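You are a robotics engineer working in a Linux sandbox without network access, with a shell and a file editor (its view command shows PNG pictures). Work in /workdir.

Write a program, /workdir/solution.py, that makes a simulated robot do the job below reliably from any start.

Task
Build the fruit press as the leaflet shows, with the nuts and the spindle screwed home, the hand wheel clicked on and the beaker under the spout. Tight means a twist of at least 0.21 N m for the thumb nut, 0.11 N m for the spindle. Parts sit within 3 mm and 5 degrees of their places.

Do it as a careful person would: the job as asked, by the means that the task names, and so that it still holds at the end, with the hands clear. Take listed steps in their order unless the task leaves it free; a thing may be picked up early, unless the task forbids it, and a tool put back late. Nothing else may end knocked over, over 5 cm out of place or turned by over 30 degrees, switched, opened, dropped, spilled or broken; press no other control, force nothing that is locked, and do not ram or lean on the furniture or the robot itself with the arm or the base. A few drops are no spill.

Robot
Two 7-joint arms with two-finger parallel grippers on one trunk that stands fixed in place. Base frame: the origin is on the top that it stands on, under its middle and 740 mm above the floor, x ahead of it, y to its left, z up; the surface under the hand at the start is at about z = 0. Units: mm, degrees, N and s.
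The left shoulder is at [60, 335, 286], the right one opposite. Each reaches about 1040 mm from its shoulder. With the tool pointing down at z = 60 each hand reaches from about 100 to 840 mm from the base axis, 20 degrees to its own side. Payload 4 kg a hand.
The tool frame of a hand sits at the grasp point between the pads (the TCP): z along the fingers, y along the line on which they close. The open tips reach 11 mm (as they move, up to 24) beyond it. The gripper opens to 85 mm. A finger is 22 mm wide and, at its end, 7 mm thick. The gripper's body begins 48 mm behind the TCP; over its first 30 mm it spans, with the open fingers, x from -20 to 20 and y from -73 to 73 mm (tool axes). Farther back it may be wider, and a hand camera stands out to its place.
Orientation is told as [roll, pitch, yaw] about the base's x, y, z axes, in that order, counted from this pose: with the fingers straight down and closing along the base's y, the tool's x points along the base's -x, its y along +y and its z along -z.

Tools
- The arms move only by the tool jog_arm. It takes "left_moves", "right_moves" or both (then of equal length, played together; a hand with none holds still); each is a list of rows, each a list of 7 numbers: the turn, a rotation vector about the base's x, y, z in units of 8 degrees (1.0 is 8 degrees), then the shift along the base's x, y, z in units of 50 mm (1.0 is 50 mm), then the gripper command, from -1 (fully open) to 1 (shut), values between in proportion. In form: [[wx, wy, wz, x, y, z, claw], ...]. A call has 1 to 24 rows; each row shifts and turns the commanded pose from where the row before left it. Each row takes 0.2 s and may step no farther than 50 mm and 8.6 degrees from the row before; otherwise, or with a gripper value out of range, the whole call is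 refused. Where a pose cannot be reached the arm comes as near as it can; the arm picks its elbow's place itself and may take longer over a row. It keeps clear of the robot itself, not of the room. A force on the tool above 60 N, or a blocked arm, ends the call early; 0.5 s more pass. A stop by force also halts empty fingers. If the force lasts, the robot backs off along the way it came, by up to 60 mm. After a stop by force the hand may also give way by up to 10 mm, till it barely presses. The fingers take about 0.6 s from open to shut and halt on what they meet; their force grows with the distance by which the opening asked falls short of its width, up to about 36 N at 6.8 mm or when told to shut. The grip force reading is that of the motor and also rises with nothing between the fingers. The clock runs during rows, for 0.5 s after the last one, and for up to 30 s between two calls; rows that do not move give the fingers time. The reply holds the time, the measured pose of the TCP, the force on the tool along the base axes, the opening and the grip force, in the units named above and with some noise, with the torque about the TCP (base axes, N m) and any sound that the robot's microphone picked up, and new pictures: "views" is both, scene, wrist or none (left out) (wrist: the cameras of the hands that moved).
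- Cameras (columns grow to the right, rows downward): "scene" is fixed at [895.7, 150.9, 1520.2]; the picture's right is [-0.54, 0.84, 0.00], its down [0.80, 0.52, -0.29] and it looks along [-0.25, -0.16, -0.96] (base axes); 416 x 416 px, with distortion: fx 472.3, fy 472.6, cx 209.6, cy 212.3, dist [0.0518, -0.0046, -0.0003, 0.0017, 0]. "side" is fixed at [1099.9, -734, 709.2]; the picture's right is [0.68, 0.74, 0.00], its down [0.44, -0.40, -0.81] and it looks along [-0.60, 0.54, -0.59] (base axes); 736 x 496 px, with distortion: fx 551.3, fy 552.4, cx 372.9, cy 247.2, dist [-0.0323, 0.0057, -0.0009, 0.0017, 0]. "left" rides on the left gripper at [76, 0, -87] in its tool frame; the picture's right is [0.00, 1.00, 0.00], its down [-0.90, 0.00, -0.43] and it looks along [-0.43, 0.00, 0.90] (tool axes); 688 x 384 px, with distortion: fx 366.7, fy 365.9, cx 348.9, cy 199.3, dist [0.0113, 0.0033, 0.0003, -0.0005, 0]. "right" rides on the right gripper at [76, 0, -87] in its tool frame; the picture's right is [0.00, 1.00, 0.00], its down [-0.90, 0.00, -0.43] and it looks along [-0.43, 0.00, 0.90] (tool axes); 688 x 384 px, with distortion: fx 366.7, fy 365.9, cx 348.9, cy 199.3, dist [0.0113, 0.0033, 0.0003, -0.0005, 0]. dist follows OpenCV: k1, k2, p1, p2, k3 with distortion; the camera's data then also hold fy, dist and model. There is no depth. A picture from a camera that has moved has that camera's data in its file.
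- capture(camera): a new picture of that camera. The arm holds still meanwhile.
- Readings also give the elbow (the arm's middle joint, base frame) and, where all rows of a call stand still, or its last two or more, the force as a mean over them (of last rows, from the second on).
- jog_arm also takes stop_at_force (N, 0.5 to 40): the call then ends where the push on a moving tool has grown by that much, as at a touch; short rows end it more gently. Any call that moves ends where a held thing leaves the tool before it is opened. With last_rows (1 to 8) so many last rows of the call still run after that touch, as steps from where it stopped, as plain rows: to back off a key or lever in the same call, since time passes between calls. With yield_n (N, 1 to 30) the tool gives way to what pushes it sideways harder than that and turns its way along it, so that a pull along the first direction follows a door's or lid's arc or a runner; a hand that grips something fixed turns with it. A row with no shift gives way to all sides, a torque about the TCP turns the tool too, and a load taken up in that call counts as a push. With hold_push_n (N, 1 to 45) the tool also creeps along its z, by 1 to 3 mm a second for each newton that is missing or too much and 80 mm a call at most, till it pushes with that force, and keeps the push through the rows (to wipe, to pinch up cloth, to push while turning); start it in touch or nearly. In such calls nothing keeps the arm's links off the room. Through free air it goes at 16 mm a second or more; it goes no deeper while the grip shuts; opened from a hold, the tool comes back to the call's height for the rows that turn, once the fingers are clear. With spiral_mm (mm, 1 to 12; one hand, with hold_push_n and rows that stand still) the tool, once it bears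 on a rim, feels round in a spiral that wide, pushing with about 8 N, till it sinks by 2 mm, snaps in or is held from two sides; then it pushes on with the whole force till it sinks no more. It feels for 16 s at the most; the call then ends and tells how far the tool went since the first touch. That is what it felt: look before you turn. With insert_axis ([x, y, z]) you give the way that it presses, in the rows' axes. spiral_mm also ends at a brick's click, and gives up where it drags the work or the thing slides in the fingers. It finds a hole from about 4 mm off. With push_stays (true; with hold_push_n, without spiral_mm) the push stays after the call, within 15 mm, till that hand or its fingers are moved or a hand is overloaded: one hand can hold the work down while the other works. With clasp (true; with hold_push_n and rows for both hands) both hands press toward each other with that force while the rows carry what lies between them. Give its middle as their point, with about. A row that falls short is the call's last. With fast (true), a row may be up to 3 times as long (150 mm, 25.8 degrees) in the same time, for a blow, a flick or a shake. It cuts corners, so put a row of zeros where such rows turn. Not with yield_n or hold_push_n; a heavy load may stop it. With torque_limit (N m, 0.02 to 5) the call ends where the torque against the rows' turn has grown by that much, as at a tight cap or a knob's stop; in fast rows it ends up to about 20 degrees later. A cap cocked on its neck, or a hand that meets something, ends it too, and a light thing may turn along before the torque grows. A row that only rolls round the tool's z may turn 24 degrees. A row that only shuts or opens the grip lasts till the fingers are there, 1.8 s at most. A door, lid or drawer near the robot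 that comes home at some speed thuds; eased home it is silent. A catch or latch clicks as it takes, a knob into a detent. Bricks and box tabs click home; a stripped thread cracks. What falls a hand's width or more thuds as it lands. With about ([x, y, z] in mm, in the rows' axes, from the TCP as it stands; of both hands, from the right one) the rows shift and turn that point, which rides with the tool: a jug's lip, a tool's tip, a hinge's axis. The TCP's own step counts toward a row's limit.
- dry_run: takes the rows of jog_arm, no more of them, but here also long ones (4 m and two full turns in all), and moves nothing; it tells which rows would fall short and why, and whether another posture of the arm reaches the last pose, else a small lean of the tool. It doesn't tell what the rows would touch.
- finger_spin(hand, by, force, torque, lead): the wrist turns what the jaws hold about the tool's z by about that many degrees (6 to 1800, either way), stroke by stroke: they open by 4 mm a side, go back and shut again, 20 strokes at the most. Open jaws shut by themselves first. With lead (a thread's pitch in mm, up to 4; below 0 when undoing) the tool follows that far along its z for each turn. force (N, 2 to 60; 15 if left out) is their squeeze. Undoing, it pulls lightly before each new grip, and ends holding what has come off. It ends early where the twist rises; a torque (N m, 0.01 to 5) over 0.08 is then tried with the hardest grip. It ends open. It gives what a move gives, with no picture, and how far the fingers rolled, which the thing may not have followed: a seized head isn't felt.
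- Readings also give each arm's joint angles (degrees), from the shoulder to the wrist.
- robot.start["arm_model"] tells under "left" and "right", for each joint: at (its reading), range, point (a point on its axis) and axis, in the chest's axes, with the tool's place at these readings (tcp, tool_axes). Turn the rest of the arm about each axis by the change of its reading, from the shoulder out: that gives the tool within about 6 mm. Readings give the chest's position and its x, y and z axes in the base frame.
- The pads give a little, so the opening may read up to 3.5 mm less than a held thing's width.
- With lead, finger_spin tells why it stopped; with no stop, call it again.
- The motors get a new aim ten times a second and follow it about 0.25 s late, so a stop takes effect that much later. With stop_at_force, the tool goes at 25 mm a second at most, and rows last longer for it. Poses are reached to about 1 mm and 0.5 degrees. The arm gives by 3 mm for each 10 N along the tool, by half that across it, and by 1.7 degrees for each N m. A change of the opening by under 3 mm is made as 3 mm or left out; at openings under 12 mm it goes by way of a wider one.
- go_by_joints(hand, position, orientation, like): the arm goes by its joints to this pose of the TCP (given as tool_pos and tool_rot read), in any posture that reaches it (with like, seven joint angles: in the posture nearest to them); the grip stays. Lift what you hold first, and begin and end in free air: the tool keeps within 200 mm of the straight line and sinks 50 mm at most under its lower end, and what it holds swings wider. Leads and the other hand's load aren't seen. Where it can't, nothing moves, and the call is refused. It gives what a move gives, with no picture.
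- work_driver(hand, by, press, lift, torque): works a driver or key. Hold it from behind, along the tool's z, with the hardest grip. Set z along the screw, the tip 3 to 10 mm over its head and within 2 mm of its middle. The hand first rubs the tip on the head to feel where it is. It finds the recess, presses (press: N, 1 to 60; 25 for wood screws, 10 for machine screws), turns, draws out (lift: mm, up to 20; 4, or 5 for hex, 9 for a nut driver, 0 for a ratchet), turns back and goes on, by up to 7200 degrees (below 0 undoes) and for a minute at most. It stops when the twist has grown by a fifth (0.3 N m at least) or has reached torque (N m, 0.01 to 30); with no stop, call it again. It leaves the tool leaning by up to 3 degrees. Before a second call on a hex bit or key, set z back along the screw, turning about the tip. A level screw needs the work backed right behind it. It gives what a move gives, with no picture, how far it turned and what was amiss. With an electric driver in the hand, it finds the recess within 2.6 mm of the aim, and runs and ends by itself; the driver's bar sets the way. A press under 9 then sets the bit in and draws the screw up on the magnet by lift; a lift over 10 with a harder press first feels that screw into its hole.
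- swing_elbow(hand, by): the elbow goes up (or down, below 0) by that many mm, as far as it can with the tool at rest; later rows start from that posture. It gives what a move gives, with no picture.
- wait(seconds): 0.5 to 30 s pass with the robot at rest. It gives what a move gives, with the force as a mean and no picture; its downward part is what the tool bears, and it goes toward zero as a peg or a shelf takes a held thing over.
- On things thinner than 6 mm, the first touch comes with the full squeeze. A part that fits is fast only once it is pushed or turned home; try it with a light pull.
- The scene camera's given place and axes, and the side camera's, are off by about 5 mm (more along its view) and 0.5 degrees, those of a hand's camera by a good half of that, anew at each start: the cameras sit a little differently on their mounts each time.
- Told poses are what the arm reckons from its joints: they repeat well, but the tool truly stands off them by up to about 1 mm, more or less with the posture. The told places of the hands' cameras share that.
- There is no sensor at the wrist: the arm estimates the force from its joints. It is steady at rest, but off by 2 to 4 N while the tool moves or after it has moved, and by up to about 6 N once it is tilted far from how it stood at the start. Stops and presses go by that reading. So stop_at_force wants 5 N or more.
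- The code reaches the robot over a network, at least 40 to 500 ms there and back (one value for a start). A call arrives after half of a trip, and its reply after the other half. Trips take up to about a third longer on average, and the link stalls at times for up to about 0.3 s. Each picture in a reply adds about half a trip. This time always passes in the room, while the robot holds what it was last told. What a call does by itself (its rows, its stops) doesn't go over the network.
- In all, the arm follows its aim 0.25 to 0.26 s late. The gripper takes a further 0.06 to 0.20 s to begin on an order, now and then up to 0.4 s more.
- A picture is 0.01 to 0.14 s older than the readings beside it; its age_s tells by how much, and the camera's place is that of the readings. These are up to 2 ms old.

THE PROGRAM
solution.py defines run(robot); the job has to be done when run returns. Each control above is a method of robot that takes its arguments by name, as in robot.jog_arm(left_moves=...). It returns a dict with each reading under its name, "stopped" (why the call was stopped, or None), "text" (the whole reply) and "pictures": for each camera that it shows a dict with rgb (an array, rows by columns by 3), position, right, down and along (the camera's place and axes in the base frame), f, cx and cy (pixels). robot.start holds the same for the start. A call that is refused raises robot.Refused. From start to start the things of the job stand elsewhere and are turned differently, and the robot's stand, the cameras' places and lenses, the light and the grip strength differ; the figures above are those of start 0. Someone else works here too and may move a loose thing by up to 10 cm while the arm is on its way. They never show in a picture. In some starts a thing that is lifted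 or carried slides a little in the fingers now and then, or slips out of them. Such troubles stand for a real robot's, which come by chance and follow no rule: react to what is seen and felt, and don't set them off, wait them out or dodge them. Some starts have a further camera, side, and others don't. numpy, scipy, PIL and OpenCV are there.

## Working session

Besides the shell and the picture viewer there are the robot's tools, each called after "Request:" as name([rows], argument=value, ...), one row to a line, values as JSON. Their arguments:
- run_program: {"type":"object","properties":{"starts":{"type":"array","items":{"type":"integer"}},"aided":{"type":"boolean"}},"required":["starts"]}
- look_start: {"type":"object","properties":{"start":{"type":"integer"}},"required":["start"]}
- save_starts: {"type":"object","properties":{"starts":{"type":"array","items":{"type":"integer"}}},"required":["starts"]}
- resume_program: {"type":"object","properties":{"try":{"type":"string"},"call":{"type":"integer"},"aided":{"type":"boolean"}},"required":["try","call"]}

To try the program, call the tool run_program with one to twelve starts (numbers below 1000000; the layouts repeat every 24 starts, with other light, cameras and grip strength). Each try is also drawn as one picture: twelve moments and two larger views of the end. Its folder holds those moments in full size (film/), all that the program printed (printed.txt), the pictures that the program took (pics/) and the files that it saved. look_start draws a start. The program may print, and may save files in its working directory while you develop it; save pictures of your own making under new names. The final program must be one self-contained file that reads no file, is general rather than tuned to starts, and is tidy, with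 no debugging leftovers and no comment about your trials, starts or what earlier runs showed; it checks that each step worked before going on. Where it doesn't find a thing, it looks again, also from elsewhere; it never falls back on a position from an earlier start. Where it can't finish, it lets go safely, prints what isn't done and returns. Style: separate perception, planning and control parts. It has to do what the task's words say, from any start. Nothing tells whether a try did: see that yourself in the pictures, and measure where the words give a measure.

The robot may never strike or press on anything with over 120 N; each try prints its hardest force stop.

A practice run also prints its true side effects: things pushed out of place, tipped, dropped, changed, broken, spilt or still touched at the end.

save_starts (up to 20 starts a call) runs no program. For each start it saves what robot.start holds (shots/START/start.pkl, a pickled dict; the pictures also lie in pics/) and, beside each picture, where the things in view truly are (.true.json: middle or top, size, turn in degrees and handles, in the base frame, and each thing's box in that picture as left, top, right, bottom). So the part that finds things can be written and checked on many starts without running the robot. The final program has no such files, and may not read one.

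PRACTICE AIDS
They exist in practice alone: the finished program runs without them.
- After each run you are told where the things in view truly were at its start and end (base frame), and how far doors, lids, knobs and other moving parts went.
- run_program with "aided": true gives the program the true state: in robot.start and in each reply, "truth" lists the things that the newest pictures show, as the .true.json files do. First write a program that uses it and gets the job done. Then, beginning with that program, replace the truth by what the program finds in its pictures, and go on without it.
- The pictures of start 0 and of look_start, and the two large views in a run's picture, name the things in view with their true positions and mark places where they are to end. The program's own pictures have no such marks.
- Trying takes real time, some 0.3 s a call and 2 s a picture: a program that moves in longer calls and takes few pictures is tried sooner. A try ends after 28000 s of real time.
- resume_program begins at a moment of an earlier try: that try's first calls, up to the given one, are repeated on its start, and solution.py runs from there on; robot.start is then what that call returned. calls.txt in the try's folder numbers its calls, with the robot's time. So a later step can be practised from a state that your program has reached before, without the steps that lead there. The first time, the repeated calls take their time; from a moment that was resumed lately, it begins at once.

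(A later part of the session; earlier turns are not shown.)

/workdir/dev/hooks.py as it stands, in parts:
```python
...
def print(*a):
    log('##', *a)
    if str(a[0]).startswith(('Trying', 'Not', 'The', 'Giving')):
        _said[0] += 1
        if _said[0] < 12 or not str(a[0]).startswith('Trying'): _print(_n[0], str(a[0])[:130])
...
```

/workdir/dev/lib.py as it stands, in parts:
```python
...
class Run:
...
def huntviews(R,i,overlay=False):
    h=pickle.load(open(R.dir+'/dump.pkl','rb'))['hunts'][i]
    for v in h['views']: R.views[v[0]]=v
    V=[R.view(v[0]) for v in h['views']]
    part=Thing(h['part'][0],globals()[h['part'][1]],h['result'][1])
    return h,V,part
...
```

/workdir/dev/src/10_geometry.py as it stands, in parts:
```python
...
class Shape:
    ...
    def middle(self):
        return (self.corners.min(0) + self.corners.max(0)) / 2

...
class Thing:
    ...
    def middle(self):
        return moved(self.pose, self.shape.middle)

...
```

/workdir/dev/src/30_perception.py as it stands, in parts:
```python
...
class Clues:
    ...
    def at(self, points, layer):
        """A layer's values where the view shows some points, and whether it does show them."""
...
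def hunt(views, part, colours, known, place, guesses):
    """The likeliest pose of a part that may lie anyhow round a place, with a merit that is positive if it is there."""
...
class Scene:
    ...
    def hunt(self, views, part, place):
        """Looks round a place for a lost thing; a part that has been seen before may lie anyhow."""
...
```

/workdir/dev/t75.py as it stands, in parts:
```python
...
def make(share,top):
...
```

View /workdir/runs/021_start119/film.png

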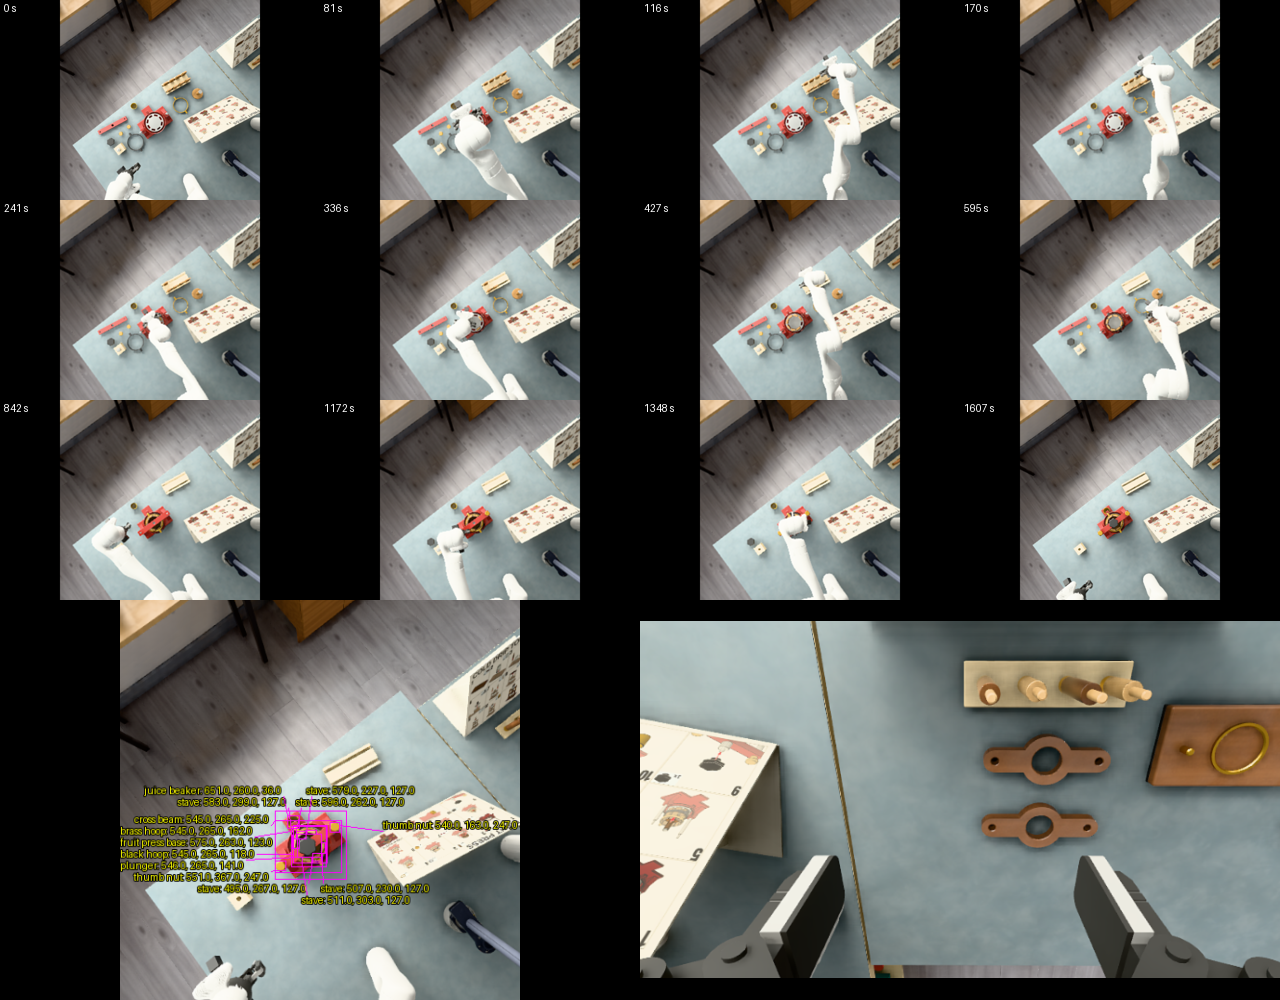

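```bash
cd /workdir/dev; grep -h stave /tmp/h0.txt /tmp/h1.txt | sort; cat > t77.py <<'EOF'
from t75 import *
cases=[('015_start57',1),('015_start53',1),('015_start55',2),('015_start53',2),('015_start53',0),('015_start52',1)]
for name,i in cases[int(sys.argv[1])::2]:
    R=Run(name); h,V,part=huntviews(R,i); K=[Thing(n,globals()[sh],p) for n,sh,p in h['known']]
    p0=Thing(h['part'][0],globals()[h['part'][1]],h['part'][2]); m0,P0=h['result']; out=[name,i,'rec',round(m0),p0.at(P0).middle.round(),round(p0.at(P0).tilt)]
    for share,top in ((0,0),(.05,220),(.15,220)):
        lib.palette_of=make(share,top)
        m,P=lib.hunt(V,p0,h['colours'].astype(np.float32),K,h['place'],h['guesses'])
        out+=['|',share,round(m),p0.at(P).middle.round(),round(p0.at(P).tilt)]
    print(*out,flush=True)
EOF
export OMP_NUM_THREADS=1; python3 t77.py 0 & python3 t77.py 1; wait
```

```text
015_start48 0 stave old 91 [ 698. -185.   55.] 1 new 59 [ 698. -185.   55.] 1 
015_start48 1 stave old 118 [ 398. -307.   16.] 90 new 81 [ 398. -307.   16.] 90 
015_start48 2 stave old 105 [ 397. -307.   15.] 90 new 70 [ 397. -307.   15.] 90 
015_start49 0 stave old 55 [363. 144.   6.] 91 new 24 [363. 144.   6.] 91 
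015_start49 1 stave old 153 [364. 144.   7.] 91 new 122 [364. 144.   7.] 91 
015_start49 2 stave old 144 [363. 144.   7.] 91 new 112 [363. 144.   7.] 91 
015_start49 3 stave old 132 [363. 144.   7.] 91 new 99 [363. 144.   7.] 91 
015_start49 4 stave old 140 [741. 176.   7.] 90 new 109 [741. 176.   7.] 90 
015_start50 0 stave old 115 [624. 180.   5.] 93 new 80 [624. 180.   5.] 93 
015_start50 1 stave old 214 [657. 352.   6.] 94 new 184 [657. 352.   6.] 94 
015_start50 2 stave old 163 [647. -39.   6.] 94 new 130 [647. -39.   6.] 94 
015_start50 3 stave old 155 [647. -39.   6.] 94 new 125 [647. -39.   6.] 94 
015_start51 0 stave old 106 [ 725. -104.   56.] 0 new 74 [ 725. -104.   56.] 0 
015_start51 1 stave old 139 [721. 171.   7.] 94 new 107 [721. 171.   7.] 94 
015_start51 2 stave old 178 [721. 171.   6.] 94 new 147 [721. 171.   6.] 94 
015_start51 3 stave old 152 [569. -72.   7.] 95 new 122 [569. -72.   7.] 95 
015_start52 0 stave old 84 [728. -71.  56.] 0 new 55 [728. -71.  56.] 0 
015_start52 1 stave old 108 [659. -41.  60.] 18 new -28 [475. 234. 109.] 106 DIFF
015_start53 0 stave old 61 [688. 131.  56.] 0 new 14 [682.   5.  66.] 27 DIFF
015_start53 1 stave old 72 [744. 124.  56.] 0 new 36 [682.   6.  67.] 27 DIFF
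015_start53 2 stave old 53 [729.  21.  56.] 0 new -5 [669.  29.  59.] 5 DIFF
015_start53 3 stave old 82 [667.  30.  57.] 11 new 45 [667.  30.  57.] 11 
015_start53 4 stave old 117 [686.   6.  66.] 27 new 84 [686.   6.  66.] 27 
015_start54 0 stave old 119 [533. 273.  97.] 91 new 89 [533. 272.  97.] 91 
015_start54 1 stave old 160 [680. 368.   7.] 90 new 128 [680. 368.   7.] 90 
015_start54 2 stave old 69 [568. 298. 126.] 0 new 38 [568. 298. 126.] 0 
015_start55 0 stave old 101 [683. -27.  55.] 0 new 68 [683. -27.  55.] 0 
015_start55 1 stave old 89 [501. 190. 139.] 8 new 56 [501. 190. 139.] 8 
015_start55 2 stave old 22 [243.  67.  31.] 113 new -11 [250.  28.  49.] 101 DIFF
015_start55 3 stave old 74 [675. -38.  56.] 0 new 42 [675. -38.  56.] 0 
015_start55 4 stave old 70 [675. -38.  56.] 0 new 38 [675. -38.  56.] 0 
015_start56 0 stave old 147 [653. -66.   8.] 94 new 114 [653. -66.   7.] 94 
015_start56 1 stave old 152 [653. -66.   7.] 94 new 121 [653. -66.   7.] 94 
015_start56 2 stave old 188 [684. 113.   7.] 94 new 155 [684. 113.   7.] 94 
015_start56 3 stave old 97 [554. 410.   8.] 90 new 79 [554. 410.   8.] 90 
015_start56 4 stave old 120 [555. 409.   8.] 90 new 88 [555. 409.   8.] 90 
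015_start57 0 stave old 76 [540. 199. 127.] 0 new 46 [540. 199. 127.] 0 
015_start57 1 stave old 97 [394. 140.  16.] 90 new 42 [389. 138.  13.] 92 DIFF
015_start57 2 stave old 97 [395. 140.  16.] 90 new 65 [395. 140.  16.] 90 
015_start57 3 stave old 94 [395. 140.  16.] 90 new 63 [395. 140.  16.] 90 
015_start57 4 stave old 98 [394. 140.  16.] 90 new 66 [394. 140.  16.] 90 
015_start65 0 stave old 98 [496. 110.   6.] 94 new 68 [496. 110.   6.] 94 
015_start65 1 stave old 131 [496. 110.   6.] 94 new 97 [496. 110.   6.] 94 
015_start65 2 stave old 120 [496. 110.   6.] 94 new 87 [496. 110.   6.] 94 
015_start65 3 stave old 117 [496. 110.   6.] 94 new 84 [496. 110.   6.] 94 
015_start65 4 stave old 120 [496. 110.   6.] 94 new 88 [496. 110.   6.] 94 
015_start66 0 stave old 99 [744.  39.  56.] 0 new 60 [745.  39.  56.] 0 
015_start66 1 stave old 117 [597. 165.  16.] 99 new 81 [597. 165.  16.] 99 
015_start66 2 stave old 188 [690. 326.   6.] 94 new 155 [690. 326.   6.] 94 
020_start100 0 stave old 59 [588. 271. 126.] 0 new 59 [588. 271. 126.] 0 
015_start53 1 rec 72 [744. 124.  56.] 0 | 0 36 [682.   6.  67.] 27 | 0.05 36 [682.   6.  67.] 27 | 0.15 36 [682.   6.  67.] 27
015_start57 1 rec 97 [394. 140.  16.] 90 | 0 60 [394. 140.  16.] 90 | 0.05 60 [394. 140.  16.] 90 | 0.15 42 [389. 138.  13.] 92
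015_start53 2 rec 53 [729.  21.  56.] 0 | 0 -5 [669.  11.  87.] 32 | 0.05 -4 [670.  16.  79.] 37 | 0.15 -5 [669.  29.  59.] 5
015_start55 2 rec 22 [243.  67.  31.] 113 | 0 -10 [240.  44.  44.] 107 | 0.05 -12 [238.  31.  35.] 66 | 0.15 -11 [250.  28.  49.] 101
015_start52 1 rec 108 [659. -41.  60.] 18 | 0 -28 [523. 237. 136.] 149 | 0.05 -23 [510. 173. 230.] 159 | 0.15 -28 [475. 234. 109.] 106
015_start53 0 rec 61 [688. 131.  56.] 0 | 0 14 [682.   5.  66.] 27 | 0.05 14 [682.   5.  65.] 27 | 0.15 14 [682.   5.  66.] 27
```

```bash
cd /workdir/runs; grep -e " fin0" 021_start119/log.txt | cut -c1-420; grep -e "snap" -e "click" 021_start119/log.txt | cut -c1-300; cat 021_start119/printed.txt | tail -20 | cut -c1-300
```

```text
311 t887 l fin0 {'by': 480, 'lead': np.float64(1.25), 'torque': 0.3} p[540.0, 163.2, 271.1] r[-0.5, -0.5, 42.6] F[0.3, 0.0, -0.8] w44.4  fingers rolled: 480.0 | strokes: 4 J -4 34 -42 75 23 79 101
313 t949 l fin0 {'by': 1800, 'lead': np.float64(1.25), 'torque': 0.3} p[540.1, 162.8, 267.2] r[0.2, -0.6, -37.4] F[-0.3, -0.1, -0.6] w44.4  fingers rolled: 800.0 | strokes: 5 J -10 38 -54 75 31 81 174
314 t1030 l fin0 {'by': 1800, 'lead': np.float64(1.25), 'torque': 0.3} p[540.1, 162.9, 264.8] r[-0.3, -0.4, 12.3] F[0.2, 0.1, -0.7] w44.0 the twist at the wrist rose to the torque asked for fingers rolled: 873.0 | strokes: 7 J -5 35 -43 75 23 78 130
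315 t1037 l fin0 {'by': 40, 'lead': np.float64(1.25), 'torque': 0.7} p[540.0, 162.9, 264.6] r[-0.2, -0.5, -27.7] F[-0.1, -0.6, -0.9] w43.6  fingers rolled: 40.0 | strokes: 1 J -9 38 -52 75 29 80 166
332 t1109 l fin0 {'by': 480, 'lead': np.float64(1.25), 'torque': 0.3} p[550.5, 366.7, 270.6] r[0.3, 0.1, 57.3] F[-1.2, -0.4, -1.3] w44.4  fingers rolled: 480.0 | strokes: 4 J -27 32 -39 77 20 78 111
334 t1172 l fin0 {'by': 1800, 'lead': np.float64(1.25), 'torque': 0.3} p[550.1, 366.9, 267.2] r[-0.2, 0.4, -22.7] F[-0.6, 0.1, -0.3] w44.4  fingers rolled: 800.0 | strokes: 5 J -39 43 -69 77 40 86 175
335 t1231 l fin0 {'by': 1800, 'lead': np.float64(1.25), 'torque': 0.3} p[551.3, 366.3, 265.2] r[0.8, 0.5, -22.9] F[-0.6, 0.0, -0.8] w44.4  fingers rolled: 720.0 | strokes: 5 J -38 43 -69 78 40 86 175
336 t1258 l fin0 {'by': 1800, 'lead': np.float64(1.25), 'torque': 0.3} p[551.1, 366.9, 264.1] r[0.2, -0.3, 34.3] F[0.5, 0.0, 0.0] w44.0 the twist at the wrist rose to the torque asked for fingers rolled: 143.0 | strokes: 3 J -33 36 -52 78 28 79 127
337 t1266 l fin0 {'by': 40, 'lead': np.float64(1.25), 'torque': 0.7} p[551.3, 366.5, 264.1] r[0.2, -0.1, -5.5] F[-0.5, -0.7, -0.6] w43.1  fingers rolled: 40.0 | strokes: 1 J -35 38 -56 78 31 80 165
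358 t1348 l fin0 {'by': 480, 'lead': np.float64(1.5), 'torque': 0.3} p[545.0, 264.4, 275.8] r[-0.7, -0.5, 57.3] F[-1.5, 0.3, -0.3] w42.0  fingers rolled: 480.0 | strokes: 4 J -15 30 -37 78 19 77 100
360 t1410 l fin0 {'by': 1800, 'lead': np.float64(1.5), 'torque': 0.3} p[545.3, 264.4, 267.3] r[0.1, -0.2, -32.4] F[0.3, -0.5, -1.0] w41.6  fingers rolled: 810.0 | strokes: 6 J -26 41 -65 78 37 83 175
361 t1490 l fin0 {'by': 1800, 'lead': np.float64(1.5), 'torque': 0.3} p[544.8, 264.1, 263.2] r[-0.2, 0.4, 50.4] F[-0.8, -0.2, -0.6] w42.0 the twist at the wrist rose to the torque asked for fingers rolled: 862.0 | strokes: 7 J -16 32 -39 79 20 76 106
362 t1502 l fin0 {'by': 40, 'lead': np.float64(1.5), 'torque': 0.4} p[544.8, 264.2, 263.1] r[-0.1, 0.4, 39.6] F[-0.6, 0.0, -1.0] w42.0 the twist at the wrist rose to the torque asked for fingers rolled: 2.0 | strokes: 2 J -17 33 -42 79 21 77 116
380 t1548 l jog8 {'stop_at_force': 30} p[545.6, 264.4, 286.5] r[-0.7, 0.1, 147.1] F[-0.3, -2.1, -2.7] w57.2 STOP8: force heard: snap J -3 27 -17 77 8 77 18
205 Trying again, as the left arm was stopped: stopped in row 5 (left hand): the held thing left the tool; the commanded pose is now t
236 Trying again, as the plunger is not where it should be.
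252 Trying again, as the left arm was stopped: stopped in row 11 (left hand): the held thing left the tool; the commanded pose is now 
405 The press is built.
built 17 calls 405 real 3615 cpu 219
```

```bash
cd /workdir/dev; cat src/50_control.py; sed -n 1,150p src/10_geometry.py
```

```text
# ======================================================================================
# Control: the arms' moves, grips and pictures.
# ======================================================================================

class Trouble(Exception):
    """A step did not go as it should."""


class OutOfReach(Trouble):
    """An arm cannot get to a pose."""


class Failure(Exception):
    """The job cannot be finished."""


class Link:
    """The robot and its latest readings."""

    def __init__(self, robot):
        self.robot = robot
        self.readings = dict(robot.start)
        self.heard = ""

    def call(self, control, **arguments):
        try:
            reply = getattr(self.robot, control)(**arguments)
        except self.robot.Refused as refusal:
            raise Trouble(f"{control} was refused: {refusal}") from refusal
        self.readings.update(reply)
        self.heard += "".join(line for line in reply["text"].splitlines() if line.startswith("heard"))
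        return reply

    def view(self, camera):
        return Camera().view(self.call("capture", camera=camera)["pictures"][camera])


def eased(start, goal, pace):
    """Poses, one to a row, on the straight way between two stances; a quick move eases in and out."""
    count = int(np.ceil(row_count(start, goal, pace) - 1e-6))
    ease = [1 / 3, 2 / 3] if pace > 10 and row_count(start, goal, 12, 3) > 1 else []
    speeds = np.array(ease + [1.0] * max(count - len(ease), 0 if ease else 1) + ease[::-1])
    return [pose_of(start + (goal - start) * share) for share in np.cumsum(speeds) / speeds.sum()]


class Arm:
    MAX_ROWS = 24
    GIVE = 0.6      # mm by which the tool stays behind its aim for each N that it pushes with
    EASY_POSTURE = [0, 15, 0, 90, 0, 75, 0]

    def __init__(self, link, side):
        self.link, self.side = link, side
        self.sign = 1 if side == "left" else -1
        self.limb = Limb(np.add(link.readings["chest position"], [*SHOULDERS[side], 0]))
        self.camera = Camera()
        self.asked = 85.0
        self.load = None        # the held part, posed in the tool's frame
        self.aim = self.yaw = None
        self.take_bearings()
        self.parking = pose_of(np.r_[self.limb.shoulder[:2] + [330, 250 * self.sign], 380, 0, 0, 0])

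    def reading(self, name):
        return np.array(self.link.readings[f"{self.side}_{name}"], float)

    @property
    def tool(self):
        pose = shift(*self.reading("tool_pos"))
        pose[:3, :3] = Rotation.from_euler("xyz", self.reading("tool_rot"), degrees=True).as_matrix()
        return pose @ turn(y=180)

    @property
    def stance(self):
        return self.stance_of(self.aim)

    @property
    def opening(self):
        return float(self.reading("grip_width"))

    def stance_of(self, tool):
        """The stance of a pose near the present one."""
        return self.limb.stance(tool, self.yaw)

    def take_bearings(self):
        """Reads off where the tool is and how far the wrist is wound up."""
        self.aim = self.tool
        self.yaw = bearing(self.aim[:3, 3] - self.limb.shoulder) - self.sign * self.reading("joint angles")[6]

    def note_push(self):
        """Works out where the tool is aimed while it presses down."""
        self.aim = shift(z=-self.GIVE * max(self.reading("contact_force")[2], 0)) @ self.tool

    def jog(self, steps, **options):
        """Sends shifts and turns as rows. Returns why the arm was stopped, or None."""
        rows = [[*(rotation / 8 * min(1, 8.55 / max(norm(rotation), 1e-9))),
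                 *(offset / 50 * min(1, 49.8 / max(norm(offset), 1e-9))), 1 - 2 * self.asked / 85]
                for offset, rotation in steps]
        return self.link.call("jog_arm", **{f"{self.side}_moves": np.round(rows, 5).tolist()}, **options)["stopped"]

    def hold(self, rows=1, **options):
        return self.jog([(np.zeros(3), np.zeros(3))] * rows, **options)

    def follow(self, poses, **options):
        """Goes through poses, one to a row. Returns why the arm was stopped, or None.

        Part of what the arm misses a pose by is chance, so the next move makes up for only part of it.
        """
        for first in range(0, len(poses), self.MAX_ROWS):
            chain = [self.aim] + poses[first:first + self.MAX_ROWS]
            stopped = self.jog([step_between(a, b) for a, b in zip(chain, chain[1:])], **options)
            allowed = [12 + self.GIVE * norm(self.reading("contact_force")), 5]
            misses = (norm([step_between(self.tool, pose) for pose in chain], axis=2) / allowed).max(1)
            done = not stopped and misses[-1] < 1
            for pose in chain if done else chain[:misses.argmin() + 1]:
                self.yaw = self.stance_of(pose)[5]
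            self.aim = chain[-1] if done else self.tool
            if stopped:
                return stopped
            if not done:
                self.limb.shunned += [poses[0], poses[-1]]
                raise OutOfReach(f"the {self.side} arm does not get to where it is sent")
        miss = norm(self.aim[:3, 3] - self.tool[:3, 3])
        self.aim = blend(self.aim, self.tool, 0.55 + 0.45 * ramp(miss, 1.2, 4))
        return None

    def sail(self, stances, pace=45.0):
        """Goes through free air, straight from each stance to the next."""
        legs = list(zip([self.stance] + stances, stances))
        poses = []
        for start, goal in [leg for leg in legs if row_count(*leg, 2, 1) > 1] or legs[-1:]:
            poses += poses[-1:] + eased(start, goal, pace)
        stopped = self.follow(poses)
        if stopped:
            raise Trouble(f"the {self.side} arm was stopped: {stopped}")

    def move(self, tool, pace=45.0):
        self.sail([self.stance_of(tool)], pace)

    def rise(self, height, pace=45.0):
        self.move(shift(z=height) @ self.aim, pace)

    def settle(self, tool, tolerance=0.7):
        """Makes up for what the last move missed a pose by."""
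        for allowed in (tolerance, 1.5 * tolerance, 2.5 * tolerance):
            if norm(self.tool[:2, 3] - tool[:2, 3]) > allowed:
                self.move(tool)
        if norm(self.tool[:3, 3] - tool[:3, 3]) > 5:
            raise OutOfReach(f"the {self.side} arm does not get to where it is sent")

    def feel(self, tool, force, pace):
        """Goes slowly toward a pose until it is there or pushes with a force. Returns whether it does push."""
        stopped = self.follow(eased(self.stance, self.stance_of(tool), pace), stop_at_force=force)
        if stopped and "force" not in stopped:
            raise Trouble(f"the {self.side} arm was stopped: {stopped}")
        return bool(stopped)

    def grope(self, reach, force):
        """Feels round for a hole under the held part."""
        self.hold(2, hold_push_n=force, spiral_mm=reach, insert_axis=list(DOWN))
        self.note_push()

    def drag(self, way, force):
        """Slides what lies under the finger tips."""
        self.follow(eased(self.stance, self.stance_of(shift(*way) @ self.aim), 5), hold_push_n=force)
        self.aim = self.tool

    def spin(self, angle, pitch, torque=None):
        """Turns what is between the jaws. Returns how far the fingers rolled, and whether the twist rose."""
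        options = {"torque": torque} if torque else {"force": 40}
        reply = self.link.call("finger_spin", hand=self.side, by=angle, lead=pitch * np.sign(angle), **options)
        self.take_bearings()
        self.asked = self.opening
        return abs(reply.get("fingers rolled", 0.0)), bool(reply["stopped"])

    @property
    def wound_up(self):
        joints = np.abs(self.reading("joint angles"))
        return joints[[0, 2, 4]].max() > 130 or joints[6] > 170

    @property
    def elbow_swing(self):
        """How far the elbow is from its highest place."""
        return self.reading("elbow") - self.limb.elbow_and_wrist(self.tool)[0]

    def unwind(self):
        """Goes aside by the joints, into an easy posture."""
        self.follow(eased(self.stance, self.limb.raised(self.stance, self.parking[2, 3] + 20), 45))
        orientation = Rotation.from_matrix((self.parking @ turn(y=180))[:3, :3]).as_euler("xyz", degrees=True)
        self.link.call("go_by_joints", hand=self.side, position=self.parking[:3, 3].tolist(),
                       orientation=orientation.tolist(), like=self.EASY_POSTURE)
        self.take_bearings()

    def raise_elbow(self):
        if self.elbow_swing[2] < -80:
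            with suppress(Trouble):
                self.link.call("swing_elbow", hand=self.side, by=-float(self.elbow_swing[2]))

    def travel(self, tool, obstacles):
        """Goes to a pose by a route that keeps clear of the obstacles."""
        if self.wound_up and not self.load:
            self.unwind()
        self.raise_elbow()
        route = plan_route(self.limb, self.stance, self.limb.stance(tool), obstacles,
                           max(self.opening, self.asked), self.load)
        if route is None:
            self.limb.shunned.append(tool)
            raise OutOfReach(f"the {self.side} arm has no free route")
        self.sail(route, 25 if self.load else 45)

    def park(self, obstacles):
        """Takes the hand and the elbow out of the other arm's way."""
        self.travel(self.parking, obstacles)
        if norm(self.elbow_swing) > 50:
            self.unwind()

    def grip(self, opening):
        self.asked = float(np.clip(opening, 0, 85))
        self.hold()

    def look(self):
        self.hold(views="wrist")
        hand = Thing("hand", hand_shape(round(self.opening)), self.tool)
        return self.camera.view(self.link.readings["pictures"][self.side], hand)
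"""Builds the fruit press that the leaflet shows.

The file has six parts: geometry, the kit, perception, planning, control and the job.
Lengths are in mm, angles in degrees and forces in N. A pose is a 4 x 4 matrix.
"""
from collections import Counter, defaultdict
from contextlib import suppress
from dataclasses import dataclass, replace
from functools import cached_property, lru_cache
from itertools import islice, product, takewhile

import cv2
import numpy as np
from scipy.ndimage import gaussian_filter
from scipy.optimize import least_squares
from scipy.spatial import ConvexHull, cKDTree
from scipy.spatial.transform import Rotation


# ======================================================================================
# Geometry
# ======================================================================================

inverse = np.linalg.inv
norm = np.linalg.norm
UP, DOWN = np.array([0.0, 0.0, 1.0]), np.array([0.0, 0.0, -1.0])


def shift(x=0.0, y=0.0, z=0.0):
    pose = np.eye(4)
    pose[:3, 3] = x, y, z
    return pose


def turn(x=0.0, y=0.0, z=0.0):
    """The pose that turns by a rotation vector."""
    pose = np.eye(4)
    pose[:3, :3] = Rotation.from_rotvec([x, y, z], degrees=True).as_matrix()
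    return pose


def nudge(amounts):
    """The pose made of three shifts and a rotation vector."""
    return shift(*amounts[:3]) @ turn(*amounts[3:])


def moved(pose, points):
    return np.asarray(points) @ pose[:3, :3].T + pose[:3, 3]


def step_between(start, end):
    """The shift and the rotation vector, in the outer axes, that lead from one pose to another."""
    rotation = Rotation.from_matrix(end[:3, :3] @ start[:3, :3].T)
    return end[:3, 3] - start[:3, 3], rotation.as_rotvec(degrees=True)


def blend(start, end, share):
    offset, rotation = step_between(start, end)
    pose = turn(*rotation * share) @ start
    pose[:3, 3] = start[:3, 3] + offset * share
    return pose


def bearing(vector):
    return np.degrees(np.arctan2(vector[1], vector[0]))


def heading(pose):
    return bearing(pose[:3, 0])


def angle_between(a, b):
    return np.degrees(np.arctan2(norm(np.cross(a, b)), np.dot(a, b)))


def wrapped(angle, period=360.0):
    return (angle + period / 2) % period - period / 2


def unit(vectors):
    return vectors / np.maximum(norm(vectors, axis=-1, keepdims=True), 1e-9)


def ramp(values, zero, one):
    return np.clip((values - zero) / (one - zero), 0.0, 1.0)


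def disc(radius, x=0.0, y=0.0, sides=24):
    angles = (np.arange(sides) + 0.5) * 2 * np.pi / sides
    corner = radius * 3 / (2 + np.cos(np.pi / sides))
    return np.c_[x + corner * np.cos(angles), y + corner * np.sin(angles)]


def oblong(x0, x1, y0, y1):
    return np.array([[x0, y0], [x1, y0], [x1, y1], [x0, y1]], float)


def spun(outline, angle):
    return outline @ turn(z=angle)[:2, :2].T


def along_lines(starts, ends, step, short=0.0):
    """Evenly spaced points on straight lines, with the direction and the length each stands for.

    A short line is taken for a piece of an arc and gets its middle only.
    """
    lengths = norm(ends - starts, axis=1)
    counts = np.where(lengths > max(short, step), np.round(lengths / step), 1).astype(int)
    line = np.repeat(np.arange(len(starts)), counts)
    share = np.concatenate([(np.arange(n) + 0.5) / n for n in counts])
    spans = (ends - starts)[line]
    return starts[line] + spans * share[:, None], unit(spans), (lengths / counts)[line]


class Solid:
    """A convex body lofted through (outline, height) levels, less the holes cut into it."""

    def __init__(self, material, *levels, holes=()):
        self.material = material
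        self.holes = holes
        self.rings = np.array([np.c_[outline, np.full(len(outline), z)] for outline, z in levels])
        corners = self.rings.reshape(-1, 3)
        planes = np.unique(ConvexHull(corners).equations.round(5), axis=0)
        self.normals, self.offsets = planes[:, :3], planes[:, 3]
        self.middle = (corners.min(0) + corners.max(0)) / 2
        self.radius = norm(corners - self.middle, axis=1).max()

    def distance(self, points):
        """About how far points lie outside the body; negative inside."""
        distance = (points @ self.normals.T + self.offsets).max(1)
        for hole in self.holes:
            sides = np.abs(hole.normals[:, 2]) < 0.99
            heights = hole.rings[:, 0, 2]
            within = (points[:, 2] > heights.min() - 1e-3) & (points[:, 2] < heights.max() + 1e-3)
            room = -(points @ hole.normals[sides].T + hole.offsets[sides]).max(1)
            distance = np.where(within, np.maximum(distance, room), distance)
        return distance

    def _span(self, origin, directions):
        rates = directions @ self.normals.T
        rates[np.abs(rates) < 1e-9] = 1e-9
        depths = -(self.normals @ origin + self.offsets) / rates
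        entries, exits = np.where(rates < 0, depths, -np.inf), np.where(rates > 0, depths, np.inf)
        return (entries.max(1), exits.min(1),
                self.normals[entries.argmax(1)], self.normals[exits.argmin(1)])

    def cast(self, origin, directions):
        """How far along each ray the body begins (infinite for a miss), and its normal there."""
        depth, end, normal, _ = self._span(origin, directions)
        for hole in self.holes:
```

```bash
cd /workdir/runs; grep -l crack */log.txt; for d in 016_* 018_* 020_* 021_*; do echo "$d: $(grep -c 'left the tool' $d/log.txt) $(grep -e 'LOSE' $d/log.txt | awk '{print $2}' | tr '\n' ' ' | cut -c1-90) | $(grep -e Giving -e 'Not fitted' $d/printed.txt | cut -c1-120 | tr '\n' ' ')"; done
```

```text
016_start72: 0 block block block block block block block block block block block block  | 356 Giving up, as the spindle could not be put in its place. 357 Not fitted: spindle, wheel, beaker. 
016_start73: 0 nut  | 
016_start74: 0  | 
016_start75: 4 base beam nut  | 
016_start76: 0  | 
016_start77: 0 nut  | 
016_start78: 8 nut nut nut nut nut  | 
016_start79: 0  | 
016_start80: 0  | 491 Giving up, as the wheel could not be put in its place. 493 Not fitted: wheel, beaker. 
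016_start81: 0  | 
016_start82: 0  | 
016_start83: 0  | 
018_start84: 2 beam  | 
018_start85: 0 plunger  | 
018_start86: 0  | 
018_start87: 0  | 
018_start88: 0  | 
018_start89: 2 nut  | 
018_start90: 0  | 
018_start91: 2 beam beam beam  | 
018_start92: 0  | 
018_start94: 0  | 
018_start95: 0  | 
018_start96: 0 brass  | 349 Giving up, as the wheel could not be put in its place. 350 Not fitted: wheel, beaker. 
020_start100: 0 stave brass  | 
020_start101: 0 plunger plunger  | 
020_start102: 2 brass  | 
020_start103: 0 wheel  | 
020_start104: 0  | 
020_start105: 0  | 
020_start106: 0 beam  | 363 Giving up, as the beam is not to be found. 365 Not fitted: beam, nut, nut, spindle, wheel, beaker. 
020_start107: 0  | 
020_start120: 0  | 
020_start97: 0  | 
020_start98: 0 black  | 
020_start99: 0  | 
021_start108: 0  | 
021_start109: 0 beam  | 
021_start110: 0  | 
021_start111: 0  | 
021_start112: 0 black plunger plunger  | 
021_start113: 0  | 
021_start114: 0  | 
021_start115: 2 black  | 
021_start116: 0  | 
021_start117: 2 plunger nut  | 
021_start118: 2 plunger  | 
021_start119: 4 brass plunger plunger  | 
```

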